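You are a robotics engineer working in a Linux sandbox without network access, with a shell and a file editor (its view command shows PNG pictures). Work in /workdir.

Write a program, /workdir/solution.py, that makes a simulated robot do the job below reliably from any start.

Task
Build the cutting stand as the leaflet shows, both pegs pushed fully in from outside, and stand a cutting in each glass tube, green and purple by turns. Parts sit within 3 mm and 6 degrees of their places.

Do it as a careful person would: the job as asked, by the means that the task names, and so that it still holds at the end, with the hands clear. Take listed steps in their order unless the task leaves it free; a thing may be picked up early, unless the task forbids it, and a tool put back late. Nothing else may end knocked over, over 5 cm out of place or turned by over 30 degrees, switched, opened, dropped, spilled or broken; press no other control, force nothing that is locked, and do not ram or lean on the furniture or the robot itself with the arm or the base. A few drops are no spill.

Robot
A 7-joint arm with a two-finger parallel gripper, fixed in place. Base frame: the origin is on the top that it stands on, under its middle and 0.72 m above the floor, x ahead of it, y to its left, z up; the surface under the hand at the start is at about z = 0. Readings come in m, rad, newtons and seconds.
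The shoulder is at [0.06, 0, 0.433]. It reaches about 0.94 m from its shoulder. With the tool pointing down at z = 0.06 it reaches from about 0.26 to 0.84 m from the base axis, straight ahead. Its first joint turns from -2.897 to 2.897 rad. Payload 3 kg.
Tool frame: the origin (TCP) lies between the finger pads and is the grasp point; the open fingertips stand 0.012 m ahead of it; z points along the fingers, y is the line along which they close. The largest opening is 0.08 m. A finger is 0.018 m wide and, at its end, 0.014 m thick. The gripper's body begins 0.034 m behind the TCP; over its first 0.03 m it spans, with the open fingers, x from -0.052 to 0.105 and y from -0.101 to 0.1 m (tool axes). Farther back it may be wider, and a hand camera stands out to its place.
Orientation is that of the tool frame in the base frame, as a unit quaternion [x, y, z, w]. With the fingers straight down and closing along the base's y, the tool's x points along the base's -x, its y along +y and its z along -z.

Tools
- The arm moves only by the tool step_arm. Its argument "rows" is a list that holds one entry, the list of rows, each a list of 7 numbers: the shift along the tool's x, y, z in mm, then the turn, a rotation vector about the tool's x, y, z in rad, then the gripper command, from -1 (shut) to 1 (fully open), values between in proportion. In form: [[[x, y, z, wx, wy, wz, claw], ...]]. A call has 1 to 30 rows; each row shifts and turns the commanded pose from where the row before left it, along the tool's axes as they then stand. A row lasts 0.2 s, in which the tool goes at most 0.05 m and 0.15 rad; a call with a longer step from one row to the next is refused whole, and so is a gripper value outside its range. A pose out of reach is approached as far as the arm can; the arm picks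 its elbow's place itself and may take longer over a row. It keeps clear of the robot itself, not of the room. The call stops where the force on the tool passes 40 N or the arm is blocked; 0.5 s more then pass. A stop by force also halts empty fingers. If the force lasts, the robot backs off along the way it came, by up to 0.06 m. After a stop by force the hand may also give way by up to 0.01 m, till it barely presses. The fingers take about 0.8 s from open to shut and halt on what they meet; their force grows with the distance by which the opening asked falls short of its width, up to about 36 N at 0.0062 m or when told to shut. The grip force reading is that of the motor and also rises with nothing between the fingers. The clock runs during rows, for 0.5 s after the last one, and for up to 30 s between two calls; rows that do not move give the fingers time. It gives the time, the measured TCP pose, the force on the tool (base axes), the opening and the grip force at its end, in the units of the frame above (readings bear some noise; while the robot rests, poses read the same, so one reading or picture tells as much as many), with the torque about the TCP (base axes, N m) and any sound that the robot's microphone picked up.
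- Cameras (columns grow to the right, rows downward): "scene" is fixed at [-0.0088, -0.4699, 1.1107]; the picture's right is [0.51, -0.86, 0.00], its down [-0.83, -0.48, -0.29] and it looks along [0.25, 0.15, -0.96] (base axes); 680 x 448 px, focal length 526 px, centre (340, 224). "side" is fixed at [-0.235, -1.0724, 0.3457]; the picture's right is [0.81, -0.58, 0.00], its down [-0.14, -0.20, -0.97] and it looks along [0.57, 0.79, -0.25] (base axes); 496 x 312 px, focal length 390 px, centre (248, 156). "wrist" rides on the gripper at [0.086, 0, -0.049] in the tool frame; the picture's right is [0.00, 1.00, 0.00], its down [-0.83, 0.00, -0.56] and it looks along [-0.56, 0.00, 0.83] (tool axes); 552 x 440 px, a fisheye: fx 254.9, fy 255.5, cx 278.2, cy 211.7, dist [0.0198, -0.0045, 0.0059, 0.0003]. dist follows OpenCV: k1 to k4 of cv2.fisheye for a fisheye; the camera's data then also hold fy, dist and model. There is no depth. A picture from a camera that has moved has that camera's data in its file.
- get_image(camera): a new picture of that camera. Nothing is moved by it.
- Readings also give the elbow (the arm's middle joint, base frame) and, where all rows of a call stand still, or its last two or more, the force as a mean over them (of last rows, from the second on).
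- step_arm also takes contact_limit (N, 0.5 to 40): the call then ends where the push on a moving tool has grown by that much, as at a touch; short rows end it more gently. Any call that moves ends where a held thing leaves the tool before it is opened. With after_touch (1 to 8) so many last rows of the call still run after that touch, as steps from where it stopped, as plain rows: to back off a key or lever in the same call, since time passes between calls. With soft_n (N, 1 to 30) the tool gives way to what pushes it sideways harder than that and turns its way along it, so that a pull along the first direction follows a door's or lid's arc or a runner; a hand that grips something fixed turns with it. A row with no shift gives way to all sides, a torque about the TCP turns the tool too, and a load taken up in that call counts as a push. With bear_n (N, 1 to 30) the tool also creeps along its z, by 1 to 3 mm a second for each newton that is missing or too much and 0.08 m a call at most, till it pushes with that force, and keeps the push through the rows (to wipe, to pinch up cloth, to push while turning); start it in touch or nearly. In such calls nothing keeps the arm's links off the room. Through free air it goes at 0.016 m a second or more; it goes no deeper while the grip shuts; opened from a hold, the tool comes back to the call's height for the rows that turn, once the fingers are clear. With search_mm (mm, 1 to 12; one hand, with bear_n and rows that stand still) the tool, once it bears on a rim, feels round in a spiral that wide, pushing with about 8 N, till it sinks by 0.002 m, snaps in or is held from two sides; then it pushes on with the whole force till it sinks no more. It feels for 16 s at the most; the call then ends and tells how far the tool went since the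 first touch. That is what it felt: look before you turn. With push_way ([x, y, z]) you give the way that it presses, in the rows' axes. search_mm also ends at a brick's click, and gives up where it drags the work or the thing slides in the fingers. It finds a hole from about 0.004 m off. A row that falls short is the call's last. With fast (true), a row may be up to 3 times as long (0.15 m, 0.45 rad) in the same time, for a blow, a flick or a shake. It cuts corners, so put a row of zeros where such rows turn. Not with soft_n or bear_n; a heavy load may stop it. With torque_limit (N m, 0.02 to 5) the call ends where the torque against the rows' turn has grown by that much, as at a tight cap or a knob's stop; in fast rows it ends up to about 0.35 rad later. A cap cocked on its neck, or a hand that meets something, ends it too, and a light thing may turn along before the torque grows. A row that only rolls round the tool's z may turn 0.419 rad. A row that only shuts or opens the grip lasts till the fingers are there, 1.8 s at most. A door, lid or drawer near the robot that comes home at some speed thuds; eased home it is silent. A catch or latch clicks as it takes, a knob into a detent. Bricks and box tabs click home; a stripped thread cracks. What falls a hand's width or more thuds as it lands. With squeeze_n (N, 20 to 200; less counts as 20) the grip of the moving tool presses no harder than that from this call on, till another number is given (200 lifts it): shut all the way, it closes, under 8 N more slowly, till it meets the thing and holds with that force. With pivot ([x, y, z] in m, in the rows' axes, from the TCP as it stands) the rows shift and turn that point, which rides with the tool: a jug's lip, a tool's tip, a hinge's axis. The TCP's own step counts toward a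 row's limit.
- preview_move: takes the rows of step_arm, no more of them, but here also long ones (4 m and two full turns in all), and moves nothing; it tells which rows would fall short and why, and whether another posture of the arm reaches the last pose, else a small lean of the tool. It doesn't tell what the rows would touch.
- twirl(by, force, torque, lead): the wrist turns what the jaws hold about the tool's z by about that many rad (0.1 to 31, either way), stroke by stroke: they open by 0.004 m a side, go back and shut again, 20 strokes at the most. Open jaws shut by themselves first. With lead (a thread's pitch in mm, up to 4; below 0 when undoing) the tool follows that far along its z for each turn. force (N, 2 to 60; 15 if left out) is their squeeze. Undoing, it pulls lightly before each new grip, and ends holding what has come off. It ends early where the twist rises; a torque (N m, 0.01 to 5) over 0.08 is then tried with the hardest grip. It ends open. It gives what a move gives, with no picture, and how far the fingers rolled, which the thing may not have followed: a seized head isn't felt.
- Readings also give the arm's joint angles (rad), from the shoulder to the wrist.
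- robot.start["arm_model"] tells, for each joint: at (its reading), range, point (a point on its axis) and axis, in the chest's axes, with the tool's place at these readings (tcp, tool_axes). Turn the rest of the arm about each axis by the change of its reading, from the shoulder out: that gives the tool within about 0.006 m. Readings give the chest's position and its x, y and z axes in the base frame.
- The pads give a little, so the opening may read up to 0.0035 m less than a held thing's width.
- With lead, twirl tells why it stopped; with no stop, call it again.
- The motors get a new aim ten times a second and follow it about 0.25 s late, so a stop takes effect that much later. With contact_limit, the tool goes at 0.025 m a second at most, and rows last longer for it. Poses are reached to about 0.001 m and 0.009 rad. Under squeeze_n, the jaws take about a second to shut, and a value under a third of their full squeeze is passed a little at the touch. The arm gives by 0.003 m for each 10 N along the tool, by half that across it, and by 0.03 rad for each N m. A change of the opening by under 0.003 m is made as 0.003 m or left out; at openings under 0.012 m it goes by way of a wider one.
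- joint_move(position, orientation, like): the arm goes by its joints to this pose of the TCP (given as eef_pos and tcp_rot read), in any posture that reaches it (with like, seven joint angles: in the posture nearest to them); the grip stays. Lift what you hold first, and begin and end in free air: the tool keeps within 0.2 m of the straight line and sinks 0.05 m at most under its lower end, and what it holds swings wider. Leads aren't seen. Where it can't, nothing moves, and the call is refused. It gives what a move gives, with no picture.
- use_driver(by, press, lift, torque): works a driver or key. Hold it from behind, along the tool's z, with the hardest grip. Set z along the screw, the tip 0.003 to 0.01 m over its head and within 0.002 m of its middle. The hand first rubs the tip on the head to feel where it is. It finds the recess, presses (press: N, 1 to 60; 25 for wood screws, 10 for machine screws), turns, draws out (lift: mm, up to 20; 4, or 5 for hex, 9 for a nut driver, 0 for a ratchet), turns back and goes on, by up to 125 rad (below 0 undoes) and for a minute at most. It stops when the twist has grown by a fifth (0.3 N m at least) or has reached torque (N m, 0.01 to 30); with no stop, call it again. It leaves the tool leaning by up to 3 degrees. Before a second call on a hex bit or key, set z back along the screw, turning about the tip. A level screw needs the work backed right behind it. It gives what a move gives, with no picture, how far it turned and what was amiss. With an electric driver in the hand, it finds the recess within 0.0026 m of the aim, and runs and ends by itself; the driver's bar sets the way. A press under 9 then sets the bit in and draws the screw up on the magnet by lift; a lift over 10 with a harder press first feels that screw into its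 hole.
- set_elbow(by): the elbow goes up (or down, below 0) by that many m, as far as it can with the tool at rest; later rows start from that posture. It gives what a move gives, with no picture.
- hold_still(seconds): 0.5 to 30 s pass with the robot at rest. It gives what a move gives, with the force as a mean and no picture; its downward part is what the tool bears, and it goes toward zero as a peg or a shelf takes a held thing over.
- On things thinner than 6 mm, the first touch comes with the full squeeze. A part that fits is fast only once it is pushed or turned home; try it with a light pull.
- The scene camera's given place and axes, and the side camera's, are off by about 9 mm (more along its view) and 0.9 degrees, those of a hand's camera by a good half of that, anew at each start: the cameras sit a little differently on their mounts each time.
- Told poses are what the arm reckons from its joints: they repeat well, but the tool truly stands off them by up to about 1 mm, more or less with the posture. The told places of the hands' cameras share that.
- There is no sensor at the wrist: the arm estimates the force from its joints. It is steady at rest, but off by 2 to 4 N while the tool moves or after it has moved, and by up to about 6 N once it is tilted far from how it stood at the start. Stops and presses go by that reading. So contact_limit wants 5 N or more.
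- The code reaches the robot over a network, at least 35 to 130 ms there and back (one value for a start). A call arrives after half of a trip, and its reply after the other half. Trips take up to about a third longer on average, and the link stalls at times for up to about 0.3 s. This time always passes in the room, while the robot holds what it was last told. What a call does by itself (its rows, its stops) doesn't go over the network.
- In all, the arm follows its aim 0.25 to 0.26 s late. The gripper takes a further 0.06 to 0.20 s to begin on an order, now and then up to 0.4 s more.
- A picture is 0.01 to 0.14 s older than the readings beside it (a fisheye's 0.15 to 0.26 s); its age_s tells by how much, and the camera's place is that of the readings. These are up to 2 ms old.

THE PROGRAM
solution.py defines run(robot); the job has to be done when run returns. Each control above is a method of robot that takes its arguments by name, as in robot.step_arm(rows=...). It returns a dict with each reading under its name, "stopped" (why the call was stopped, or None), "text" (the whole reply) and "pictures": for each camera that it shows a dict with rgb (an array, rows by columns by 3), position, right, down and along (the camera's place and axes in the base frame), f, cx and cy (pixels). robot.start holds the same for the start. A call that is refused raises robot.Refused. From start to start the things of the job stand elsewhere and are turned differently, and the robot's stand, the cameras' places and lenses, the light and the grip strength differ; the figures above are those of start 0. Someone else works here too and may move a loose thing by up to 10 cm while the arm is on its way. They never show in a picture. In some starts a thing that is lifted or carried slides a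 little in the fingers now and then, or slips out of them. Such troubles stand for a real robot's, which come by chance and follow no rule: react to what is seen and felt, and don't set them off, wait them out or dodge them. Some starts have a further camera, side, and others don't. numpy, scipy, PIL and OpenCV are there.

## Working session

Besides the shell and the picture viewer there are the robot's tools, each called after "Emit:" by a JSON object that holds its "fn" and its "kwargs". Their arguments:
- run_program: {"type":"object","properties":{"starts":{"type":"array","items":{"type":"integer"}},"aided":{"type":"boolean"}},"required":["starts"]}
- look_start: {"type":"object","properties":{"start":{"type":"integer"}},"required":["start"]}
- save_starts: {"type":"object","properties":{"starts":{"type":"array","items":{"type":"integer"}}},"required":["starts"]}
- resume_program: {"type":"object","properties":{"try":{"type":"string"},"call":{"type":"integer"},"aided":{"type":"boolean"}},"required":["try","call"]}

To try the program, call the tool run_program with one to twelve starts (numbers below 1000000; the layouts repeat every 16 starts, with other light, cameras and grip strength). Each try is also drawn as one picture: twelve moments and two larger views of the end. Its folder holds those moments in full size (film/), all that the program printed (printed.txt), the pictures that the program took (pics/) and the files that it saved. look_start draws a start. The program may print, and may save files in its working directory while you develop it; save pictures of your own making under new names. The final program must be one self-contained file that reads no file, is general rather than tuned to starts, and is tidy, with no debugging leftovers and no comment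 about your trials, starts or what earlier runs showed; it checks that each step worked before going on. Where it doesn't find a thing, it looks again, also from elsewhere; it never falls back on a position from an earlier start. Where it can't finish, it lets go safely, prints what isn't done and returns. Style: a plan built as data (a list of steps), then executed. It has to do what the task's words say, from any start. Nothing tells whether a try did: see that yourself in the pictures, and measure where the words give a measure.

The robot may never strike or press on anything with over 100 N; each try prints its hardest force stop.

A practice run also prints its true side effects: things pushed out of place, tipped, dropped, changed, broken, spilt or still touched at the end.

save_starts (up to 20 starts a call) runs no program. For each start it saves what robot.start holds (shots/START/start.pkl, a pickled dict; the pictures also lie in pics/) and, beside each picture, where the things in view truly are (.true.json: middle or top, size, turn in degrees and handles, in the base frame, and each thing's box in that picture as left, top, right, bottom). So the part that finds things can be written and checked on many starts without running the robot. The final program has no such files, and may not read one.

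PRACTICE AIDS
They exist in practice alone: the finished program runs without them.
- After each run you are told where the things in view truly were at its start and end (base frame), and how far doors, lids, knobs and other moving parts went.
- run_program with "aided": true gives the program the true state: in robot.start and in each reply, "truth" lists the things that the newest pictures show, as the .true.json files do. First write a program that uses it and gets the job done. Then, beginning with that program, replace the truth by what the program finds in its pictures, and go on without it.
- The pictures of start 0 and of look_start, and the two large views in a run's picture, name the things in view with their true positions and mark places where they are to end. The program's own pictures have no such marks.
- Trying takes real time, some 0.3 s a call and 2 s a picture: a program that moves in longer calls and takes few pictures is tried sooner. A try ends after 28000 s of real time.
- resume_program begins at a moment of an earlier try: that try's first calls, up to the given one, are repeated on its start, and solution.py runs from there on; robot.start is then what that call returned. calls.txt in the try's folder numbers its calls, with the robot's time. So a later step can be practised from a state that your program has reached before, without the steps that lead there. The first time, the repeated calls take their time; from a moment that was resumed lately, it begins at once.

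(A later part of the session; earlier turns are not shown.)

```bash
cd /workdir; grep -n '!!' runs/068_start30003/log.txt runs/068_start30009/log.txt runs/068_start30004/log.txt runs/068_start30002/log.txt| cut -c1-220; echo; tail -n 70 runs/068_start30003/log.txt | cut -c1-220
```

```text
runs/068_start30003/log.txt:266:!! tube 3 in the stand: the tube slipped out of the fingers
runs/068_start30003/log.txt:344:!! tube 3 in the stand: the base has moved
runs/068_start30003/log.txt:348:!! tube 3 in the stand: the stand is nowhere to be seen
runs/068_start30003/log.txt:352:!! tube 3 in the stand: the stand is nowhere to be seen
runs/068_start30003/log.txt:356:!! tube 3 in the stand: the stand is nowhere to be seen
runs/068_start30003/log.txt:357:!! Not done: tube 3 in the stand; green cutting in tube 1; purple cutting in tube 2; green cutting in tube 3; purple cutting in tube 4; green cutting in tube 5; board back in its place
runs/068_start30009/log.txt:381:!! green cutting in tube 3: the base has moved
runs/068_start30009/log.txt:385:!! purple cutting in tube 4: the stand is nowhere to be seen
runs/068_start30009/log.txt:389:!! green cutting in tube 5: the stand is nowhere to be seen
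runs/068_start30009/log.txt:396:!! green cutting in tube 3: the base has moved
runs/068_start30009/log.txt:400:!! purple cutting in tube 4: the stand is nowhere to be seen
runs/068_start30009/log.txt:404:!! green cutting in tube 5: the stand is nowhere to be seen
runs/068_start30009/log.txt:497:!! The stand is built, with a cutting in each tube.
runs/068_start30004/log.txt:235:!! tube 3 in the stand: the tube doesn't go in
runs/068_start30004/log.txt:244:!! tube 4 in the stand: the tube doesn't go in
runs/068_start30004/log.txt:253:!! tube 5 in the stand: the tube doesn't go in
runs/068_start30004/log.txt:262:!! tube 3 in the stand: the tube doesn't go in
runs/068_start30004/log.txt:269:!! tube 4 in the stand: the tube doesn't go in
runs/068_start30004/log.txt:278:!! tube 5 in the stand: the tube doesn't go in
runs/068_start30004/log.txt:287:!! tube 3 in the stand: the tube doesn't go in
runs/068_start30004/log.txt:296:!! tube 4 in the stand: the tube doesn't go in
runs/068_start30004/log.txt:305:!! tube 5 in the stand: the tube doesn't go in
runs/068_start30004/log.txt:313:!! tube 3 in the stand: the tube doesn't go in
runs/068_start30004/log.txt:322:!! tube 4 in the stand: the tube doesn't go in
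runs/068_start30004/log.txt:331:!! tube 5 in the stand: the tube doesn't go in
runs/068_start30004/log.txt:340:!! tube 3 in the stand: the tube doesn't go in
runs/068_start30004/log.txt:349:!! tube 4 in the stand: the tube doesn't go in
runs/068_start30004/log.txt:358:!! tube 5 in the stand: the tube doesn't go in
runs/068_start30004/log.txt:365:!! Not done: tube 3 in the stand; tube 4 in the stand; tube 5 in the stand; green cutting in tube 1; purple cutting in tube 2; green cutting in tube 3; purple cutting in tube 4; green cutt
runs/068_start30002/log.txt:269:!! tube 4 in the stand: the base has moved
runs/068_start30002/log.txt:326:!! purple cutting in tube 2: the purple cutting is hard to get at
runs/068_start30002/log.txt:356:!! purple cutting in tube 4: the purple cutting slipped out of the fingers
runs/068_start30002/log.txt:392:!! purple cutting in tube 2: the part in the hand was lost on the way
runs/068_start30002/log.txt:394:!! purple cutting in tube 4: the purple cutting slipped out of the fingers
runs/068_start30002/log.txt:481:!! The stand is built, with a cutting in each tube.

[304]   candidate tube 0.82 Match(share=0.6637740155768369, count=46) [333.11 641.88   8.39  -0.15   0.16 -90.  ]
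[304]   candidate tube 0.82 Match(share=0.6637740155768369, count=46) [333.11 641.88   8.39  -0.05   0.21 -60.  ]
[304]   candidate tube 0.82 Match(share=0.6637740155768368, count=46) [333.11 641.88   8.39   0.06   0.2  -30.  ]
[304] search tube True [ 0.  0.  8.  0.  0. -0.]
[304] take tube True (np.float64(0.3), array([  0.,   0., 102., 180.,   0., 120.]))
[307] recognise tube Match(share=0.7355301962097728, count=312) [-0.37  0.17 -0.13  0.21 -0.03  0.04]
[310] width 0.025 squeeze 23.0 off [-0.69 -0.14 -0.03  0.22  0.06  0.14]
[316]     held 0.72 42 [ 0.85 -0.04 -0.06 -0.1   0.1  -0.18]
[316]     stand 0.69 329 False [350.77 326.43  21.61   0.06  -0.01  84.92] lean 0.0
[318]       land [0.66 0.68]
[319]     held 0.83 44 [ 0.8  -0.06 -0.04 -0.13  0.15 -0.18]
[319]     stand 0.73 410 False [350.52 326.84  21.93   0.08  -0.09  84.91] lean 0.0
[319]   before [0.06 0.19 0.17]
  [320] STOP row 10 touch F=[4.0, -1.1, 2.8]
[320]   short -0.831930897134573
[323]     stand 0.7 481 False [350.46 326.65  21.83   0.07  -0.13  84.91] lean 0.0
[323]   sight tube Match(share=0.6268569905003277, count=21) [-0.01 -0.01 -0.04  0.02  0.03  0.  ]
[323] === step tube 5 in the stand t 535.5 cpu 60
[323] take tube True (np.float64(0.5), array([  0.,   0., 102., 180.,   0., 135.]))
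[326] recognise tube Match(share=0.7837797288499179, count=221) [ 0.03 -0.29 -0.9   0.39  0.06 -0.1 ]
[329] width 0.025 squeeze 22.6 off [-0.22 -0.41  0.    0.09 -0.21  0.16]
[335]     held 0.71 40 [ 0.87 -0.02  0.21 -0.11  0.31 -0.07]
[335]     stand 0.76 456 False [351.53 325.43  22.4   -0.39   0.12  84.8 ] lean 0.0
[337]       land [ 0.28 -0.1 ]
[338]     held 0.75 40 [ 0.54  0.1  -0.28 -0.04  0.43 -0.07]
[338]     stand 0.62 333 False [351.53 325.15  22.72  -0.11   0.24  84.41] lean -0.0
[338]   before [ 0.35 -0.04  0.03]
[339]   short -2.6739207336478854
[342]     stand 0.6 277 False [350.49 325.11  22.36  -0.05   0.03  84.75] lean -0.0
[342]   sight tube Match(share=0.48966635009035087, count=17) [ 0.01  0.18 -0.07 -0.23 -0.01  0.  ]
[346]     stand 0.72 547 False [350.46 326.7   22.19  -0.08   0.08  84.97] lean -0.0
[346]   sight tube Match(share=0.5511689804940247, count=24) [-0.17  0.07  0.17 -0.01 -0.1   0.  ]
[346] === step tube 3 in the stand t 580.4 cpu 63
[346] take tube True (np.float64(0.5), array([  0.,   0., 102., 180.,   0., 120.]))
[350] recognise tube Match(share=0.8698954146403612, count=225) [ 0.41  0.1  -0.49  0.27  0.22  0.07]
[353] width 0.0245 squeeze 23.0 off [ 0.64 -0.07  0.01  0.22  0.06 -0.03]
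[359]     held 0.73 42 [-0.6   0.07 -0.22  0.12  0.28 -0.04]
[359]     stand 0.51 371 False [350.46 326.7   22.19  -0.08   0.08  84.97] lean 0.0
[366] search base False [350.46 326.7   22.19  -0.08   0.08  84.97]
[372] search base True [348.44 327.62  22.     0.     0.    84.59]
[376]     held 0.79 40 [-0.76 -0.02 -0.21  0.04  0.36 -0.04]
[376]     stand 0.54 383 False [348.44 327.62  22.     0.     0.    84.59] lean 0.0
[378]       land [0.22 0.15]
[379]     held 0.85 40 [-0.75 -0.04 -0.31  0.03  0.33 -0.04]
[379]     stand 0.56 394 False [350.03 326.65  22.55   0.12  -0.05  84.68] lean -0.0
[379]   before [ 0.86  1.99 -0.23]
[380]       land [ 0.57 -0.06]
[381]     held 0.84 40 [-0.7  -0.05 -0.27  0.04  0.32 -0.04]
[381]     stand 0.57 401 False [348.94 326.74  22.34   0.71  -0.1   84.67] lean 0.0
[381]   before [ 0.17 -0.24 -0.35]
  [382] STOP row 6 touch F=[2.4, -0.8, 0.7]
[382]   short 29.639135776169578
[383]   short -4.453012925700113
[386]     stand 0.52 363 False [348.94 326.74  22.34   0.71  -0.1   84.67] lean 0.0
[392] search base False [348.94 326.74  22.34   0.71  -0.1   84.67]
[398] search base False [348.94 326.74  22.34   0.71  -0.1   84.67]
!! tube 3 in the stand: the base has moved
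[398] === step tube 3 in the stand t 681.6 cpu 75
[404] search base False [348.94 326.74  22.34   0.71  -0.1   84.67]
[410] search base False [348.94 326.74  22.34   0.71  -0.1   84.67]
!! tube 3 in the stand: the stand is nowhere to be seen
[410] === step tube 3 in the stand t 701.8 cpu 80
[416] search base False [348.94 326.74  22.34   0.71  -0.1   84.67]
[422] search base False [348.94 326.74  22.34   0.71  -0.1   84.67]
!! tube 3 in the stand: the stand is nowhere to be seen
[422] === step tube 3 in the stand t 722.1 cpu 84
[428] search base False [348.94 326.74  22.34   0.71  -0.1   84.67]
[434] search base False [348.94 326.74  22.34   0.71  -0.1   84.67]
!! tube 3 in the stand: the stand is nowhere to be seen
!! Not done: tube 3 in the stand; green cutting in tube 1; purple cutting in tube 2; green cutting in tube 3; purple cutting in tube 4; green cutting in tube 5; board back in its place
```

```bash
cd /workdir && cat src/70_bench.py
```

```text
# ---------------------------------------------------------------- what stands where

FLAT = spread([8, 8, 0.8], [0.25, 0.25, 4])     # a thing that lies on the table, its place roughly known
MOUNT_SPREAD = spread([5, 5, 9], 0.8)
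GOOD_MATCH = 0.74
CUTTINGS = {"green": 3, "purple": 2}
BOARD_AREA = ((-190, 190), (-40, 300), 20)      # mm; where the cuttings are looked for first
# The ways in which a kind of part may rest on a level surface.
RESTS = {"end": [spot(0, 0, TENON), spot(0, 0, 5.9) @ pose(turn=np.pi / 2 * EY)], "rail": [spot(0, 0, RAIL_THICK / 2)],
         "peg": [spot(0, 0, 6.9)], "tube": [np.eye(4), spot(0, 0, TUBE_RADIUS) @ pose(turn=np.pi / 2 * EY)]}


def in_axes(T, wide):
    """A spread, as seen from the axes T."""
    return np.sqrt(wide.reshape(2, 3) ** 2 @ T[:3, :3] ** 2).ravel()


def middle_of(body):
    return placed(body.at()[None], body.shape)[0].mean(0)


class Bench:
    """The things on the table as far as they are known, and ways to look at them and to get about among them."""

    def __init__(self, arm):
        self.arm = arm
        self.table, self.mounting = Body("table", table_shape()), Body("mounting", mounting_shape())
        self.bodies = [self.table, self.mounting]
        self.board, self.tray = Body("board", board_shape()), Body("tray", tray_shape())
        self.base, self.leaflet = Body("base", base_shape()), Body("leaflet", leaflet_shape())
        self.parts = [Body("lower rail", rail_shape(40.6), spot(0, 0, 20), self.tray, "rail"),
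                      Body("top rail", rail_shape(28.8), spot(0, 87, 20), self.tray, "rail")]
        self.parts += [Body("end", end_shape(), spot(x, -90, 26, 90), self.tray) for x in (5, 85)]
        self.parts += [Body("peg", peg_shape(), spot(x, -92.5, 15, 90), self.tray) for x in (-112, -67)]
        self.parts += [Body("tube", tube_shape(), spot(x, 0, SHEET), self.board) for x in RACK_HOLES]
        self.counter = Body("counter", counter_shape(), parent=self.board)
        self.rests = {self.board: np.eye(4), self.tray: np.eye(4), self.base: spot(0, 0, BASE_TOP), self.leaflet: LEAFLET_LEAN}
        self.sightings = []
        self.tried = []         # poses of the tool at which taking a part has failed
        self.haunts = {}        # for each lost thing, a block round the place where it may be

    def group(self, body):
        """A body with all that ride on it."""
        return [body] + [b for b in self.parts if b is not body and body in b.chain()]

    def held(self):
        return [body for body in self.bodies if body.parent is self.arm.hand]

    def room(self, without=()):
        return Room([body for body in self.bodies if body.parent is not self.arm.hand and body not in without])

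    def loads(self):
        return [(self.arm.hand.shape, np.eye(4))] + [(body.shape, body.T) for body in self.held()]

    def air(self):
        """The room for quick moves: it also spares the places where lost things may be."""
        return Room([body for body in self.bodies if body.parent is not self.arm.hand] + list(self.haunts.values()))

    def go(self, q):
        """Takes the arm to a posture through free air."""
        arm, barred = self.arm, []
        for _ in range(6):
            route = self.air().route(arm.q, q, self.loads(), barred)
            if route is None:
                break
            for stop, straight in route:
                start = arm.q
                if not (arm.glide([forward(stop)[0]], touch=12) if straight else arm.swing(stop)):
                    break
            else:
                return
            if arm.stopped and self.held() and arm.width < arm.opening + 0.0007:
                raise Trouble("the part in the hand was lost on the way")
            if arm.stopped:
                arm.glide([forward((arm.q + start) / 2)[0]], touch=15)
                raise Trouble("the arm met something on its way")
            barred.append(np.array([start, stop]))
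        raise Trouble("no free way for the arm")

    def vantage(self, points, distance, taken=(), floor=0.0, steep=1.0, facing=None, stem=None):
        """A posture from which the hand's camera sees these points, from another side than the views taken.

        floor is the tool's least height; facing is the normal of a plane that shouldn't be seen edge-on; stem is the
        direction of a line that is best seen square-on.
        """
        centre, lens = points.mean(0), self.arm.first["wrist"]
        sides = [EZ] + [np.cos(up * DEG) * heading(round_ * DEG) + np.sin(up * DEG) * EZ
                        for up in (75, 60, 45, 30) for round_ in range(0, 360, 30)]
        options = list(itertools.product(sides, (1, 0.75, 1.35), np.arange(8) * 45 * DEG))
        side, scale, roll = (np.array(column) for column in zip(*options))
        cameras = np.array([frame(centre + s * k * distance, -s, np.cross(s, EX + 0.01 * EY)) for s, k, _ in options])
        tools = cameras @ turned(roll) @ inv(CAMERA)
        cost = 2 * np.abs(np.log(scale)) + steep * np.arccos(side[:, 2]) ** 2
        if facing is not None:
            cost += 5 * (np.abs(side @ facing) < 0.24)
        for view in taken:
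            cost += 3 * np.exp((side @ unit(view.eye - centre) - 1) / 0.12) + 0.3 * tools[:, :3, 0] @ view.tool[:3, 0]
        if stem is not None:
            cost += 4 * (side @ stem) ** 2
            for view in taken:
                cost += 4 * (unit(np.cross(side, stem)) @ unit(np.cross(view.eye - centre, stem))) ** 4
        room, loads = self.air(), self.loads()
        able = np.nonzero((spare_reach(tools) > 0) & (tools[:, 2, 3] > floor))[0]
        able = able[room.load_gap(tools[able], loads) > SWING_MARGIN]
        least, best = np.inf, None
        for index in able[np.argsort(cost[able])][:260]:
            if cost[index] > least:
                break
            total = cost[index] + 6 * (1 - lens.imagined(tools[index]).shows(points, self.bodies).mean())
            if total < least:
                effort, path = room.posture_path([tools[index]], loads, self.arm.q)
                if total + 0.6 * effort < least:
                    least, best = total + 0.6 * effort, path[0]
        if best is None:
            raise Trouble("no place to look from")
        return best

    def look_at(self, points, *wishes, **more):
        self.go(self.vantage(points, *wishes, **more))
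        return self.arm.look()

    @staticmethod
    def patch(T, x, y, z):
        """A grid of points in a body's axes, given by their ranges in mm."""
        return carry(T, np.array(list(itertools.product(np.linspace(*x, 5), np.linspace(*y, 4), [z]))) * MM)

    @staticmethod
    def outline(body):
        """Points on and just over a body."""
        corners = np.array(list(itertools.product((-1, 1), repeat=3)))
        points = np.concatenate([block[:3] + corners * (block[3:] + MM) for block in body.shape.blocks])
        if body.kind == "cutting":
            points = np.concatenate([SPINE[::2], LEAVES[::4]])
        return carry(body.at(), points)

    # ------------------------------------------------------------ the first survey

    def spy(self, body, views, centre, reach, yaws, cell):
        """Looks for a large thing with its riders in each of the views, and notes where it shows in them."""
        members = [b for b in self.group(body) if b.kind not in ("peg", "tube", "cutting")]
        others = [b for b in self.bodies if b not in members]
        place, seen = body.T, False
        for view in views:
            best, sighting = GOOD_MATCH, None
            for T in [place] + [T for _, T in scan(members, [self.rests[body]], centre, reach, yaws, [view], cell, 3)]:
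                if any(gap(T, b.T)[0] < 0.17 for b in (self.board, self.tray, self.base) if b in others):
                    continue
                body.T = T
                found = fit([view], [(body, T, spread(8, [1, 1, 4]))], others + members, (5, 3, 2))
                match = pooled({member: found[member] for member in members})
                quality = match.share * match.count / (match.count + 0.04 * len(body.shape.points) + 1)
                if quality > best:
                    points = thinned(np.concatenate([view.edges(b, others + members)[:, 2] for b in members]), 16)
                    best, place = quality, self.levelled(body)
                    sighting = (view, body, carry(inv(body.T), points), view.project(points))
            if sighting:
                seen = True
                self.sightings.append(sighting)
        body.T = place
        return seen

    def levelled(self, body):
        """The pose in which a large thing would rest exactly."""
        T = turned(yaw_of(body.T)) @ self.rests[body]
        T[:2, 3] = body.T[:2, 3]
        return T

    def calibrate(self, views):
        """Sets the cameras' mounts and the large things' places so that they agree with the sightings and the views."""
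        mounts = list(dict.fromkeys(view.mount for view, _, _, _ in self.sightings))
        large = {body: self.levelled(body) for body in self.rests}

        def misses(x):
            for mount, (shift, turn) in zip(mounts, x[3 * len(large):].reshape(-1, 2, 3) * MOUNT_SPREAD.reshape(2, 3)):
                mount.T = pose(shift, turn)
            for (body, T), (dx, dy, yaw) in zip(large.items(), 0.03 * x.reshape(-1, 3)):
                body.T = turned(yaw) @ T
                body.T[:3, 3] = T[:3, 3] + [dx, dy, 0]
            return np.concatenate([(view.project(carry(body.T, points)) - pixels).ravel()
                                   for view, body, points, pixels in self.sightings] + [x])

        misses(least_squares(misses, np.zeros(3 * len(large) + 6 * len(mounts)), loss="soft_l1", max_nfev=40).x)
        free = [(b, self.levelled(b), spread(4, 1) if b is self.leaflet else FLAT) for b in large]
        return fit(views, free + [(mount, np.eye(4), MOUNT_SPREAD) for mount in mounts], self.bodies, (4, 3, 2, 2))

    def find_layout(self):
        """Finds the board, the tray, the base and the leaflet roughly, from high above."""
        arm, scene = self.arm, self.arm.first["scene"]
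        middle = scene.on_level(scene.centre, 0)
        if arm.T[2, 3] < 0.35:
            arm.glide([moved(arm.T, (0.36 - arm.T[2, 3]) * EZ)], 0.1)
        ceiling = Body("unknown", Shape(opaque=False).solid([-2000, -2000, 0], [2000, 2000, 290]))
        ceiling.T = frame(SHOULDER * [1, 1, 0], EZ, middle - SHOULDER) @ spot(2130, 0, 0)
        self.bodies.append(ceiling)
        places = [middle + 0.25 * heading(angle * DEG) * (angle > 0) for angle in (0, 360, 120, 240, 60, 180, 300)]
        views, taken = [scene], []
        for place in places:
            taken.append(self.look_at(self.patch(pose(place), (-200, 200), (-200, 200), 0), 0.52, taken[-1:], 0.33, 3))
            views = views[len(taken) > 1:] + [taken[-1], arm.look("scene")]
            for body in (self.board, self.tray, self.base):
                if body not in self.bodies and self.spy(body, views, middle, 0.65, np.arange(120) * 3 * DEG, 0.004):
                    self.bodies += self.group(body)
            if self.board in self.bodies and self.leaflet not in self.bodies:
                behind, yaws = carry(self.board.T, [-0.28, 0.25, 0]), yaw_of(self.board.T) + steps(24, 2) * DEG
                if self.spy(self.leaflet, views + taken[:-1], behind, 0.26, yaws, 0.004):
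                    self.bodies.append(self.leaflet)
            missing = [body.name for body in self.rests if body not in self.bodies]
            if not missing:
                self.bodies[self.bodies.index(ceiling)] = self.counter
                return taken
            views = views[:1] if len(taken) == 1 else []
        raise Trouble("not found: " + ", ".join(missing))

    def survey(self):
        """Measures where everything stands, and with that how the cameras truly sit."""
        views = self.find_layout()
        tour = [(self.tray, ((-130, 130), (-110, 110), 25), 0.27, 2), (self.base, ((-135, 135), (-40, 40), 1), 0.26, 1),
                (self.board, BOARD_AREA, 0.36, 4)]
        for body, area, distance, count in tour:
            taken, facing = [], body.T[:3, 1] if body is self.board else None
            for _ in range(count):
                taken.append(self.look_at(self.patch(body.T, *area), distance, taken, 0.2, 1, facing))
                self.spy(body, taken[-1:], body.T[:3, 3], 0.13, yaw_of(body.T) + steps(30, 1.5) * DEG, 0.002)
            views += taken
        self.calibrate(views + [self.arm.look("scene")])
        self.counter.ride(None)
        if self.base.T[:2, 0] @ self.base.T[:2, 3] < 0:
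            self.base.T = self.base.T @ turned(np.pi)
        self.find_plants(views[-5:])

    def find_plants(self, views):
        """Finds the cuttings on and around the board, with further views if some don't show in these."""
        centre, racked = carry(self.board.T, [0, 0.13, 0.05]), [self.board.T @ spot(x, 115, SHEET) for x in RACK_HOLES]
        for colour, count in CUTTINGS.items():
            found = find_cuttings(colour, views, self.bodies, centre, 0.42, racked)
            for _ in range(3):
                if len(found) < count:
                    views = views + [self.look_at(self.patch(self.board.T, *BOARD_AREA), 0.4, views, 0.24, 0.5, self.board.T[:3, 1])]
                    found = max(find_cuttings(colour, views, self.bodies, centre, 0.42, racked), found, key=len)
            for cutting in found[:count]:
                self.bodies.append(cutting)
                x, y, _ = carry(inv(self.board.T), middle_of(cutting))
                cutting.ride(self.board if max(abs(x), abs(y - 0.065)) < 0.13 else None)
            self.parts += found[:count] + [Body(f"{colour} cutting", cutting_shape(), self.board.T, None, "cutting", colour)
                                           for _ in range(count - len(found))]

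    # ------------------------------------------------------------ things that have moved

    def suspect(self, body, stray):
        """Keeps quick moves away from where a thing may be: up to stray (mm) from its last place."""
        axes = turned(yaw_of(body.at()))
        points = carry(inv(axes), np.concatenate([self.outline(member) for member in self.group(body)])) / MM
        self.haunts[body] = Body("haunt", Shape().solid(points.min(0) - [stray, stray, 500], points.max(0) + [stray, stray, 0]), axes)

    def lose(self, body):
        """Notes that a thing isn't where it was thought to be."""
        if body.parent not in (self.tray, self.board):
            body.ride(None)
        gone = self.group(body)
        self.bodies = [other for other in self.bodies if other not in gone]

    def twin(self, body):
        """Whether a body stands in the place of another one of its kind."""
        return any(other.kind == body.kind and other is not body and np.linalg.norm(middle_of(other) - middle_of(body)) < 0.012
                   for other in self.bodies)

    def spy_part(self, part, views, centre, reach):
        """Looks for a rigid part in the views; tells whether it was found. A tube may have dropped into a hole."""
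        last, bodies, glass = part.T, self.bodies + [part], part.kind == "tube"
        rests = [moved(rest, level * MM * EZ) for rest in RESTS[part.kind] for level in (0, SHEET, 15, BASE_TOP)]
        yaws = np.arange(0, 360, 3 if part.kind == "rail" else 7.5) * DEG
        holes = [self.board.T @ spot(x, 0, SHEET) for x in RACK_HOLES] + [self.base.T @ spot(x, 0, -CUP_DEPTH) for x in HOLES]
        best, place = GOOD_MATCH - 0.12, None
        for T in [last] + holes * glass + [T for _, T in scan([part], rests, centre, reach, yaws, views, reach / 90, 12)]:
            part.T = T
            match = fit(views, [(part, T, in_axes(T, spread([3, 3, 4], 5)))], bodies, (6, 4, 3, 2, 2))[part]
            quality = match.share * match.count / (match.count + 0.06 * len(part.shape.points) + 2)
            if glass:
                buried = ball_gaps(middle_of(part)[None, None], np.zeros(1), self.room().blocks).min() < 0.002
                quality += np.clip(3 * veil(part, views, bodies) - 0.2, -0.4, 0.2) - buried
            note("  candidate", part.name, round(quality, 2), match, show(part.T))  # dev
            if quality > best and not self.twin(part):
                best, place = quality, part.T
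        part.T = last if place is None else place
        for T in holes[:len(RACK_HOLES)] * (glass and place is not None):
            if np.linalg.norm(middle_of(part) - carry(T, TUBE_LENGTH / 2 * MM * EZ)) < 0.012:
                part.parent, part.T = self.board, inv(self.board.T) @ T
        return place is not None

    def spy_cutting(self, cutting, views, centre, reach):
        """Looks for a cutting in the views; tells whether it was found."""
        last = cutting.T
        for found in find_cuttings(cutting.colour, views, self.bodies, centre, reach + 0.09, [last]):
            cutting.T = found.T
            if not self.twin(cutting):
                return True
        cutting.T = last
        return False

    def locate(self, body):
        """Looks for a thing where it was last, and then farther and farther from there; tells whether it was found."""
        last = middle_of(body) * [1, 1, 0]
        areas = [(last, 0.15), (last, 0.3)] + [(last + 0.33 * heading(angle * DEG), 0.2) for angle in range(0, 360, 60)]
        for centre, reach in areas[:2] if body in self.rests else areas:
            views, area = [], self.patch(pose(centre), (-800 * reach, 800 * reach), (-800 * reach, 800 * reach), 20)
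            with contextlib.suppress(Trouble):
                for _ in range(4 if body.kind == "cutting" else 2):
                    views.append(self.look_at(area, 0.14 + 0.8 * reach, views, 0.2))
            if len(views) < 2:
                continue
            if body in self.rests:
                found = self.spy(body, views, centre, reach, yaw_of(body.T) + steps(88, 2) * DEG, 0.003)
            else:
                found = (self.spy_cutting if body.kind == "cutting" else self.spy_part)(body, views, centre, reach)
            note("search", body.name, found, show(body.T))  # dev
            if found:
                return True
        return False

    def moved_along(self, part):
        """Looks whether the tray or the board that a lost part was on has moved; if not, the part counts as loose."""
        carrier, place, last = part.parent, part.T, part.parent.T
        part.ride(None)
        self.suspect(carrier, 60)
        self.locate(carrier)
        del self.haunts[carrier]
        distance, angle = gap(last, carrier.T)
        if distance > 0.005 or angle > 2.5 * DEG:
            part.parent, part.T = carrier, place
        else:
            carrier.T = last
        return part.parent is not None

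    def search(self, body):
        """Tries to find a lost thing again; tells whether it was found."""
        found = body.parent and self.moved_along(body) or self.locate(body)
        if found:
            self.haunts.pop(body, None)
            self.bodies += self.group(body)
        return found
```

```bash
cd /workdir && cat src/20_vision.py; cat t24.py | head -60; cat ov.py
```

```text
# ---------------------------------------------------------------- pictures

CAMERA = pose([0.086, 0, -0.0489]) @ pose(turn=-34.22 * DEG * EY) @ pose(turn=90 * DEG * EZ)


class Mount:
    """How a camera truly sits, as against what is told of it."""

    def __init__(self):
        self.T = np.eye(4)


class View:
    """One picture, with its camera's pose and lens, and the pose and opening of the hand when it was taken."""

    def __init__(self, picture, mount, tool, opening):
        self.rgb = np.asarray(picture["rgb"])[..., :3].astype(np.float32)
        self.told = frame(picture["position"], picture["along"], np.asarray(picture["right"], float))
        self.mount, self.tool = mount, tool
        self.focal = np.array([picture["f"], picture.get("fy", picture["f"])], float)
        self.centre = np.array([picture["cx"], picture["cy"]], float)
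        self.dist = picture["dist"] if picture.get("model") == "fisheye" else None
        self.size = np.array(self.rgb.shape[1::-1])
        on_hand = gap(self.told, tool @ CAMERA)[0] < 0.02
        self.hand = Body("hand", hand_shape(opening, camera=not on_hand))
        if on_hand:
            self.tool = tool.copy()
            self.tool[:3, :3] = self.told[:3, :3] @ CAMERA[:3, :3].T
            self.told = self.tool @ CAMERA

    def imagined(self, tool):
        """The hand camera's view from another pose of the tool, without a picture."""
        view = copy.copy(self)
        view.tool, view.told = tool, tool @ CAMERA
        return view

    @property
    def T(self):
        return self.told @ self.mount.T

    @property
    def eye(self):
        return self.T[:3, 3]

    def _bend(self, angle):
        return np.polyval(list(self.dist[::-1]) + [1], np.minimum(angle, 1.3) ** 2)

    def project(self, points):
        T = self.T
        c = (points - T[:3, 3]) @ T[:3, :3]
        if self.dist is None:
            return self.centre + self.focal * c[..., :2] / np.maximum(c[..., 2:], 1e-6)
        off = np.maximum(np.hypot(c[..., :1], c[..., 1:2]), 1e-9)
        angle = np.arctan2(off, c[..., 2:])
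        return self.centre + self.focal * c[..., :2] * (angle * self._bend(angle) / off)

    def rays(self, pixels):
        """Directions in the base frame."""
        p = (np.asarray(pixels, float) - self.centre) / self.focal
        if self.dist is None:
            return unit(np.concatenate([p, np.ones_like(p[..., :1])], -1)) @ self.T[:3, :3].T
        off = np.maximum(np.linalg.norm(p, axis=-1, keepdims=True), 1e-9)
        angle = off
        for _ in range(6):
            angle = off / self._bend(angle)
        return np.concatenate([p * np.sin(angle) / off, np.cos(angle)], -1) @ self.T[:3, :3].T

    def on_level(self, pixels, height):
        rays = self.rays(pixels)
        return self.eye + rays * ((height - self.eye[2]) / np.minimum(rays[..., 2:], -1e-3))

    def inside(self, pixels, border=4):
        ok = ((pixels > border) & (pixels < self.size - 1 - border)).all(-1)
        if self.dist is not None:
            ok &= np.linalg.norm(pixels - self.centre, axis=-1) < self.size[0] / 2 - 6 - border
        return ok

    def shows(self, points, bodies):
        """Which points are in the picture and not behind the hand or one of these bodies."""
        seen = self.inside(self.project(points))
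        for body in [self.hand] + [b for b in bodies if b.shape.opaque]:
            if seen.any():
                back = inv(body.at(self.tool))
                seen[seen] = ~body.shape.hides(carry(back, self.eye), carry(back, points[seen]))
        return seen

    def edges(self, body, bodies):
        """The pieces of a body's edges that should show among these bodies, in the base frame."""
        T = body.at(self.tool)
        points, outward = body.shape.edges(carry(inv(T), self.eye))
        probes = carry(T, points[:, ::2] + 0.4 * MM * outward[:, None])
        points = carry(T, points)[self.shows(probes.reshape(-1, 3), bodies).reshape(-1, 3).all(1)]
        pixels = self.project(points[:, ::2])
        overgrown = sample(foliage(self), pixels).max(1, initial=0) > 0.6
        return points[(np.linalg.norm(pixels[:, 2] - pixels[:, 0], axis=-1) > 1.2) & ~overgrown]


def sample(image, pixels):
    flat = pixels.reshape(-1, 2).astype(np.float32)
    padded = np.resize(flat, (len(flat) // 1024 + 1, 1024, 2))
    values = cv2.remap(image, padded, None, cv2.INTER_LINEAR, borderMode=cv2.BORDER_REPLICATE)
    return values.reshape((-1,) + image.shape[2:])[:len(flat)].reshape(pixels.shape[:-1] + image.shape[2:])


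def edge_map(rgb, blur):
    """Edges as doubled-angle vectors of a length up to one, whichever side is the brighter."""
    smooth = cv2.GaussianBlur(rgb, (0, 0), 0.7)
    gx, gy = (cv2.Sobel(smooth, cv2.CV_32F, dx, 1 - dx, scale=1 / 8) for dx in (1, 0))
    xx, yy, xy = (gx * gx).sum(-1), (gy * gy).sum(-1), (gx * gy).sum(-1)
    faint = 1.5 + 0.035 * cv2.GaussianBlur(smooth.mean(-1), (0, 0), 3)
    power = np.maximum(xx + yy, 0.8 * cv2.dilate(xx + yy, np.ones((3, 3), np.uint8)))
    return cv2.GaussianBlur(np.dstack([xx - yy, 2 * xy]) / (power + faint ** 2)[..., None], (0, 0), blur)


def doubled(tangent):
    """The doubled-angle vector of the normal to this direction."""
    t = unit(tangent)
    return np.stack([t[..., 1] ** 2 - t[..., 0] ** 2, -2 * t[..., 0] * t[..., 1]], -1)


def thinned(items, most):
    return items[np.linspace(0, len(items) - 1, min(most, len(items))).astype(int)]


def sweep(body, changes, views, bodies):
    """How well a body and its riders match the edges in the views after each of these small changes of its pose."""
    total, count = np.zeros(len(changes)), 0
    for view in views:
        pieces = thinned(np.concatenate([view.edges(b, bodies) for b in bodies if body in b.chain()]), 120)
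        if not len(pieces):
            continue
        ends, T = view.project(pieces[:, [0, -1]]), body.at(view.tool)
        moves = T @ changes @ inv(T)
        pixels = view.project(pieces[:, 2] @ moves[:, :3, :3].transpose(0, 2, 1) + moves[:, None, :3, 3])
        match = (sample(edge_map(view.rgb, 1.5), pixels) * doubled(ends[:, 1] - ends[:, 0])).sum(-1)
        total += (match * view.inside(pixels)).sum(1)
        count += len(pieces)
    return total / max(count, 1)


def scan(members, rests, centre, reach, yaws, views, cell, count=4):
    """The likeliest poses of a group of bodies, the first of which carries the rest, anywhere near a centre.

    rests are the ways in which it may lie, each tried at these yaws and at every cell within reach.
    """
    root, kept = members[0], members[0].T
    middle = np.array([centre[0], centre[1], 0.0])
    size, pad = int(reach / cell), int(0.27 / cell) if len(members) > 1 else int(1.3 * root.shape.radius() / cell) + 2
    across = np.arange(-size - pad, size + pad + 1) * cell
    ground = middle + np.stack(np.broadcast_arrays(across[None, :], across[:, None], 0.0), -1)

    @functools.lru_cache(None)
    def field(view, level):
        pixels = view.project(ground + level * 2 * cell * EZ)
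        return cv2.split(edge_map(sample(view.rgb, pixels), 0.7) * view.inside(pixels, 6)[..., None])

    @functools.lru_cache(None)
    def outline(view, rest, sector):
        root.put(pose(middle, sector * 30 * DEG * EZ) @ rests[rest])
        pieces = np.concatenate([view.edges(member, members) for member in members])
        return carry(inv(root.at()), thinned(pieces, 130)[:, ::2])

    found = []
    for rest, yaw in itertools.product(range(len(rests)), yaws):
        T, total, used = pose(middle, yaw * EZ) @ rests[rest], np.zeros((2 * size + 1,) * 2, np.float32), 0
        for view in views:
            pieces = carry(T, outline(view, rest, round(yaw / (30 * DEG))))
            levels = np.round(pieces[:, 1, 2] / (2 * cell))
            sight = pieces - view.eye
            flat = view.eye + sight * ((levels[:, None] * 2 * cell - view.eye[2]) / sight[..., 2])[..., None]
            corners = np.round((flat[:, 1, :2] - middle[:2]) / cell).astype(int).clip(-pad, pad) + pad
            for level, (x, y), normal in zip(levels, corners, doubled(flat[:, 2, :2] - flat[:, 0, :2])):
                for plane, share in zip(field(view, int(level)), normal):
                    cv2.scaleAdd(plane[y:y + 2 * size + 1, x:x + 2 * size + 1], share, total, total)
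            used += len(pieces)
        for _ in range(count):
            _, best, _, (x, y) = cv2.minMaxLoc(total)
            found.append((best / (used + 10), moved(T, [(x - size) * cell, (y - size) * cell, 0])))
            cv2.circle(total, (x, y), int(0.015 / cell), -1.0, -1)
    root.T, best = kept, []
    for score, T in sorted(found, key=lambda entry: -entry[0]):
        if len(best) < count and all(gap(T, other)[0] > 0.012 or gap(T, other)[1] > 0.5 for _, other in best):
            best.append((score, T))
    return best


def find_edges(view, points, reach):
    """Looks across each piece of edge; gives its normal, and the offsets and strengths of the best steps."""
    pixels = view.project(points)
    normal = unit(np.gradient(pixels, axis=1))[..., ::-1] * [-1, 1]
    offsets = np.arange(-reach - 1.5, reach + 1.6, 0.5)
    profile = sample(view.rgb, pixels[:, :, None] + offsets[:, None] * normal[:, :, None]).mean(1)
    profile = (profile[:, :-2] + 2 * profile[:, 1:-1] + profile[:, 2:]) / 4
    slope = np.linalg.norm(profile[:, 2:] - profile[:, :-2], axis=-1)
    slope /= 1.5 + 0.035 * profile.mean((1, 2))[:, None]
    left, middle, right = slope[:, :-2], slope[:, 1:-1], slope[:, 2:]
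    peak = np.where((middle > left) & (middle >= right), middle, 0)
    where = offsets[3:-3] + 0.25 * (left - right) / np.minimum(left - 2 * middle + right, -1e-6)
    best = np.argsort(-peak, 1)[:, :3]
    peak, where = np.take_along_axis(peak, best, 1), np.take_along_axis(where, best, 1)
    strength = peak ** 2 / (1 + peak ** 2) * np.sqrt(peak / np.maximum(peak[:, :1], 1e-6))
    return normal[:, 2], np.where(peak > 0, where, 0), strength


def crowded(view, points):
    """Pieces that lie so close beside another that the two blur into one."""
    pixels = view.project(points[:, ::2])
    along, length = unit(pixels[:, 2] - pixels[:, 0]), np.linalg.norm(pixels[:, 2] - pixels[:, 0], axis=-1)
    apart = pixels[None, :, 1] - pixels[:, None, 1]
    across = np.abs(apart[..., 0] * along[:, None, 1] - apart[..., 1] * along[:, None, 0])
    beside = np.abs((apart * along[:, None]).sum(-1)) < 0.7 * length[:, None]
    return (beside & (np.abs(along @ along.T) > 0.9) & (across > 0.6) & (across < 2.8)).any(1)


def spread(shift, turn):
    """Six numbers from shifts in mm and turns in degrees, each one number or three."""
    return np.concatenate([np.broadcast_to(shift, 3) * MM, np.broadcast_to(turn, 3) * DEG])


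Match = collections.namedtuple("Match", "share count")


def fit(views, free, bodies, reach=(6, 3, 2)):
    """Moves bodies, with those that ride on them, till their edges lie on the edges in the views.

    free lists (body or mount, expected T, spread), the spread as six numbers in its own axes. Gives for each body
    that was moved the share of its pieces of edge that were found, and how many of them should show.
    """
    things = [thing for thing, _, _ in free]
    shown = [body for body in bodies if any(link in things for link in body.chain())]
    stiffness = np.concatenate([wide ** -2.0 for _, _, wide in free])
    found = {body: Match(0.0, 0) for body in shown}
    for width in reach:
        rows = []
        for view, (owner, body) in itertools.product(views, enumerate(shown)):
            points = view.edges(body, bodies)
            if not len(points):
                continue
            normal, where, strength = find_edges(view, points, width)
            middle = points[:, 2]
            pull = ((view.project(middle[:, None] + 1e-5 * np.eye(3)) - view.project(middle)[:, None])
                    * normal[:, None]).sum(-1) / 1e-5
            J = np.zeros((len(points), len(things), 6))
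            for index, thing in enumerate(things):
                if thing is view.mount or thing in body.chain():
                    T, sign = (view.T, -1) if thing is view.mount else (thing.at(view.tool), 1)
                    own = sign * pull @ T[:3, :3]
                    J[:, index] = np.hstack([own, np.cross(carry(inv(T), middle), own)])
            trust = np.where(crowded(view, points), 0.15, 1.0)
            rows.append((J.reshape(len(points), -1), where, strength, trust, np.full(len(points), owner)))
        if not rows:
            break
        J, offsets, strengths, trust, owners = (np.concatenate(column) for column in zip(*rows))
        astray = np.concatenate([twist(inv(expected) @ thing.T) for thing, expected, _ in free])
        change = np.zeros(len(stiffness))
        for scale in np.geomspace(max(width / 2, 0.6), max(width / 6, 0.5), 6):
            vote = strengths / (1 + ((offsets - (J @ change)[:, None]) / scale) ** 2) ** 2
            weight = trust * vote.max(1) / max(scale, 0.7) ** 2
            aim = np.take_along_axis(offsets, vote.argmax(1)[:, None], 1)[:, 0]
            change = np.linalg.solve((J.T * weight) @ J + np.diag(stiffness), J.T @ (weight * aim) - stiffness * astray)
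        for thing, (shift, turn) in zip(things, change.reshape(-1, 2, 3)):
            thing.T = thing.T @ pose(shift, turn)
        hit = (strengths * (np.abs(offsets - (J @ change)[:, None]) < 1.0)).max(1)
        for owner, body in enumerate(shown):
            mine = trust * (owners == owner)
            found[body] = Match(float(mine @ hit / max(mine.sum(), 1)), int(mine.sum()))
    return found


def veil(tube, views, bodies):
    """How much cooler the colours are just inside a tube's outline than just outside it, as they are behind glass."""
    found = [0.0]
    for view in views:
        points = carry(inv(tube.at()), view.edges(tube, bodies)[:, 2])
        points = points[np.abs(points[:, 2] - 0.06) < 0.05]
        rgb = sample(view.rgb, view.project(carry(tube.at(), points * np.array([[[0.55, 0.55, 1]], [[1.45, 1.45, 1]]]))))
        found += list(np.subtract(*(rgb @ [-1, 0.5, 0.5] / (rgb.mean(-1) + 20))))
    return np.mean(found)


def pooled(found):
    count = sum(match.count for match in found.values())
    return Match(sum(match.share * match.count for match in found.values()) / max(count, 1), count)


def mixes(shifts, turns):
    """Every mix of shifts (mm) along the three axes and turns (degrees) about them, the small ones first."""
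    x = np.array(list(itertools.product(*map(np.atleast_1d, shifts + turns))), float)
    x = x[np.argsort(((x / np.maximum(np.abs(x).max(0), 1e-9)) ** 2).sum(1), kind="stable")]
    return pose(x[:, :3] * MM, x[:, 3:] * DEG)


def track(body, expected, wide, jumps, views, bodies, riders=(), doubt=0.1):
    """Measures a body that is either near its expected pose or has made one of these jumps from there.

    riders are further entries for fit; a jump has to match better by doubt. Gives the match, and whether it has jumped.
    """
    things = [body] + [thing for thing, _, _ in riders]
    before = [thing.T for thing in things]
    jump = jumps[np.argmax(sweep(body, jumps, views, bodies) * np.linspace(1, 0.85, len(jumps)))]
    trials = []
    for change, least, handicap in ((np.eye(4), 0, 0), (jump, spread(0.6, 0.35), doubt)):
        for thing, T in zip(things, [before[0] @ change] + before[1:]):
            thing.T = T
        match = pooled(fit(views, [(body, expected @ change, np.maximum(wide, least)), *riders], bodies, (4, 3, 2, 2)))
        trials.append((match.share * match.count / (match.count + 3) - handicap, match, [thing.T for thing in things]))
    jumped = trials[1][0] > trials[0][0]
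    _, match, poses = trials[int(jumped)]
    for thing, T in zip(things, poses):
        thing.T = T
    return match, jumped
from dev import *
def bench_at(run,n):
    L,N=run_data(run); st=[x for x in N if x[0]<=n][-1][2]
    m=n
    while isinstance(L[m][2],str) or 'eef_pos' not in L[m][2]: m-=1
    class R: start=dict(L[m][2]); Refused=Trouble
    R.start['pictures']=L[0][2]['pictures']
    arm=Arm(R); arm.first={c:View(p,arm.mounts[c],toolof(L[0][2]),.08) for c,p in L[0][2]['pictures'].items()}
    bench=Bench(arm); w=Builder(bench)
    for k,T in st['mounts'].items(): arm.mounts[k].T=T
    pool=[bench.board,bench.tray,bench.base,bench.leaflet,bench.counter]+bench.parts+bench.bodies
    by={'hand':arm.hand,'board':bench.board,'tray':bench.tray,'base':bench.base,None:None}
    every=[]; bench.bodies=[]
    for (name,kind,col,W,T,par),known in zip(st['bodies'],st['known']):
        c=[b for b in pool if b.name==name]
        if c: b=c[0]; pool.remove(b)
        else: b=Body(name,cutting_shape(),kind=kind,colour=col); bench.parts.append(b)
        b.T,b.parent=T,by[par]; every.append(b)
        if known: bench.bodies.append(b)
        if par=='hand': w.part=b
    arm.opening=st['opening']; w.anchor=st['anchor']; w.way_out=st['way_out']
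    if st['grip']: w.grip=Grip(*st['grip'])
    for k,T in st['homes']: w.homes[every[k]]=T
    return w
if __name__=='__main__':
    w=bench_at('013_start4',574); b=w.bench; L,_=run_data('013_start4')
    for n in range(568,575): print(n,show(toolof(L[n][2])),np.array(L[n][2]['joint angles']),L[n][2]['stopped'])
    q=np.array(L[569][2]['joint angles']); room=b.room(); loads=b.loads()
    print(show(forward(q)[0]), room.arm_gap(q[None],loads), room.load_gap(forward(q[None])[0],loads))
    step=PLAN[5][3]; put=w.plan_put(seat_of(step,'tube',b.base.T)); print(put.q, show(forward(put.q)[0]))
    print(room.arm_gap(put.q[None],loads), room.load_gap(forward(put.q[None])[0],loads))
    print(list(itertools.islice(room.routes(q,put.q,loads),2)))
from dev import *
run=sys.argv[1]; ims=[]; zoom=2; crop=None; cols=2; raw=False
for a in sys.argv[2:]:
    if a[0]=='z': zoom=int(a[1:]); continue
    if a[0]=='c': crop=list(map(int,a[1:].split(','))); continue
    if a[0]=='k': cols=int(a[1:]); continue
    if a=='raw': raw=not raw; continue
    if a[0]=='@': run=a[1:]; continue
    v,B=state_at(run,int(a))
    sh=[b for b in B if b.kind in('base','end','rail','peg','tube','cutting','board','tray')]
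    im=np.ascontiguousarray(draw(v,[] if raw else sh,[b for b in B if b not in sh],zoom,gain=min(2.5,110/np.median(v.rgb)),crop=crop))
    cv2.putText(im,a,(8,25),0,.8,(255,255,0),2); ims.append(im)
save(tile(ims,cols),'ov')
```

```bash
cd /workdir && sed -n 365,410p runs/068_start30009/log.txt | cut -c1-200; echo; sed -n 215,262p runs/068_start30004/log.txt | cut -c1-200
```

```text
[432]     stand 0.72 214 False [346.64 340.91  21.79  -0.01  -0.07 105.92] lean 0.0
[432]   inside [  1.3    2.52 -19.63]
[439]     stand 0.73 310 False [346.96 341.2   22.57  -0.18  -0.01 105.81] lean -0.0
[439]   sight purple cutting Match(share=np.float64(0.8888888888888888), count=18) [ 6.18  0.93 -0.06 -3.82 -3.1  37.35]
[442]     stand 0.82 616 False [346.61 340.47  21.72   0.16  -0.01 105.96] lean -0.0
[442]   sight purple cutting Match(share=np.float64(0.8333333333333334), count=36) [ 7.23 -0.94  1.13 -6.54 -2.76 41.24]
[442] === step green cutting in tube 3 t 713.9 cpu 69
[442] take green cutting True (np.float64(5.9), array([   9.74,   -4.3 ,  105.22, -180.  ,   60.  ,  -23.82]))
[449] recognise green cutting Match(share=np.float64(0.9565217391304348), count=46) [ 0.63  0.62 -0.32  0.34  0.25  5.42]
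[449] take green cutting True (np.float64(5.2), array([   9.28,   -5.2 ,  105.22, -180.  ,   60.  ,  -29.26]))
[453] recognise green cutting Match(share=np.float64(1.0), count=40) [-0.61  0.01  0.12 -0.17  0.29 -3.54]
[456] width 0.0037 squeeze 6.5 off [ 0.3   0.06  0.08 -0.06  0.16 -0.06]
[461]     held 1.0 38 [-1.99 -1.13 -1.23 -5.93 -0.95 -3.64]
[461]     stand 0.5 39 False [346.61 340.47  21.72   0.16  -0.01 105.96] lean 0.0
[469] search base False [346.61 340.47  21.72   0.16  -0.01 105.96]
[475] search base False [346.61 340.47  21.72   0.16  -0.01 105.96]
!! green cutting in tube 3: the base has moved
[475] === step purple cutting in tube 4 t 769.6 cpu 75
[481] search base False [346.61 340.47  21.72   0.16  -0.01 105.96]
[487] search base False [346.61 340.47  21.72   0.16  -0.01 105.96]
!! purple cutting in tube 4: the stand is nowhere to be seen
[487] === step green cutting in tube 5 t 786.6 cpu 79
[493] search base False [346.61 340.47  21.72   0.16  -0.01 105.96]
[499] search base False [346.61 340.47  21.72   0.16  -0.01 105.96]
!! green cutting in tube 5: the stand is nowhere to be seen
[499] === step green cutting in tube 3 t 803.9 cpu 83
[505] search base True [347.15 340.86  22.     0.     0.   105.82]
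[509]     held 1.0 39 [-1.44 -1.96 -0.49 -9.51 -1.74 -5.64]
[509]     stand 0.53 36 False [347.15 340.86  22.     0.     0.   105.82] lean 0.0
[517] search base False [347.15 340.86  22.     0.     0.   105.82]
[523] search base False [347.15 340.86  22.     0.     0.   105.82]
!! green cutting in tube 3: the base has moved
[523] === step purple cutting in tube 4 t 842.1 cpu 89
[529] search base False [347.15 340.86  22.     0.     0.   105.82]
[535] search base False [347.15 340.86  22.     0.     0.   105.82]
!! purple cutting in tube 4: the stand is nowhere to be seen
[535] === step green cutting in tube 5 t 859.0 cpu 93
[541] search base False [347.15 340.86  22.     0.     0.   105.82]
[547] search base False [347.15 340.86  22.     0.     0.   105.82]
!! green cutting in tube 5: the stand is nowhere to be seen
[547] === step green cutting in tube 3 t 876.1 cpu 97
[553] search base True [346.78 340.94  22.     0.     0.   105.74]
[557]     held 1.0 38 [-2.02 -1.89 -0.68 -9.39 -1.2  -5.55]
[557]     stand 0.57 41 False [346.52 340.45  22.01   0.02  -0.03 105.96] lean -0.0
[558]   gate 58.384855478925324 tip 0 [0. 0. 0.]
[559]       land [0.07 0.04]

[271]     stand 0.7 270 False [333.39 341.96  22.06   0.1    0.04  99.71] lean 0.0
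[271]   sight tube Match(share=0.5839835002096658, count=19) [-0.05 -0.03 -0.04 -0.   -0.06  0.  ]
[271] === step tube 3 in the stand t 458.5 cpu 49
[271] take tube True (np.float64(0.1), array([   0.,    0.,  102., -180.,    0., -120.]))
[274] recognise tube Match(share=0.7913896105797857, count=303) [ 0.42  0.07  0.32 -0.08 -0.09  0.02]
[277] width 0.025 squeeze 24.1 off [-0.3  -0.12  0.12 -0.11  0.03 -0.03]
[282]     held 0.58 36 [ 0.32  0.12 -0.18  0.1  -0.02  0.01]
[282]     stand 0.73 318 False [334.19 341.94  22.2   -0.29   0.03  99.79] lean 0.0
  [284] STOP row 6 touch F=[-1.6, -0.3, 1.1]
[286]     held 0.6 38 [ 0.72  0.17 -0.12  0.06 -0.12  0.02]
[286]     stand 0.64 302 False [334.45 341.64  22.43  -0.27  -0.05  99.84] lean 0.0
[286]   before [ 0.14 -0.53  2.49]
  [287] STOP row 1 touch F=[-1.1, 0.7, 1.2]
[287]   short 87.39195479969631
  [288] STOP row 2: it sank and bears again, or is held from two sides; the commanded pose is now the measured one F=[-2.0, 0.0, 2.4]
[288]   short 43.111085701672806
  [289] STOP row 2: it sank and bears again, or is held from two sides; the commanded pose is now the measured one F=[-0.9, 0.7, 0.1]
[289]   short 12.652065350170643
[292]     held 0.35 13 [ 0.09 -0.01 -0.23 -0.03  0.07  0.02]
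[292]   short 12.20719528400153
!! tube 3 in the stand: the tube doesn't go in
[292] === step tube 4 in the stand t 528.4 cpu 50
[296]     held 0.42 42 [ 0.42  0.76 -0.16  0.23 -0.08  0.01]
  [298] STOP row 8 touch F=[-1.0, -0.6, 1.5]
[298]   short 45.56333012473767
  [299] STOP row 2: it sank and bears again, or is held from two sides; the commanded pose is now the measured one F=[-1.1, -0.1, 1.8]
[299]   short 13.093715553671469
[302]     held 0.35 27 [ 0.3  -0.7  -0.09 -0.28  0.01  0.02]
[302]   short 12.519048313052194
!! tube 4 in the stand: the tube doesn't go in
[302] === step tube 5 in the stand t 575.4 cpu 51
[307]     held 0.43 37 [ 0.5  -0.51  0.02 -0.1  -0.04  0.02]
  [309] STOP row 8 touch F=[-0.9, 0.5, 1.8]
[309]   short 45.57882456238007
  [310] STOP row 2: it sank and bears again, or is held from two sides; the commanded pose is now the measured one F=[-1.5, 0.7, 1.3]
[310]   short 12.621782692625615
[313]     held 0.37 27 [ 0.49 -0.59 -0.07 -0.18 -0.06  0.02]
[313]   short 12.610320234459994
!! tube 5 in the stand: the tube doesn't go in
[313] === step tube 3 in the stand t 622.3 cpu 51
[317]     held 0.32 37 [ 0.49 -0.48 -0.03 -0.16 -0.05  0.02]
  [319] STOP row 8 touch F=[-0.2, 0.4, 0.6]
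[319]   short 45.83181363256427
  [320] STOP row 2: it sank and bears again, or is held from two sides; the commanded pose is now the measured one F=[-2.4, 0.5, 1.6]
[320]   short 12.539494958481106
[323]     held 0.32 26 [ 0.51 -0.57 -0.1  -0.21 -0.08  0.02]
[323]   short 12.50709831840261
!! tube 3 in the stand: the tube doesn't go in
```

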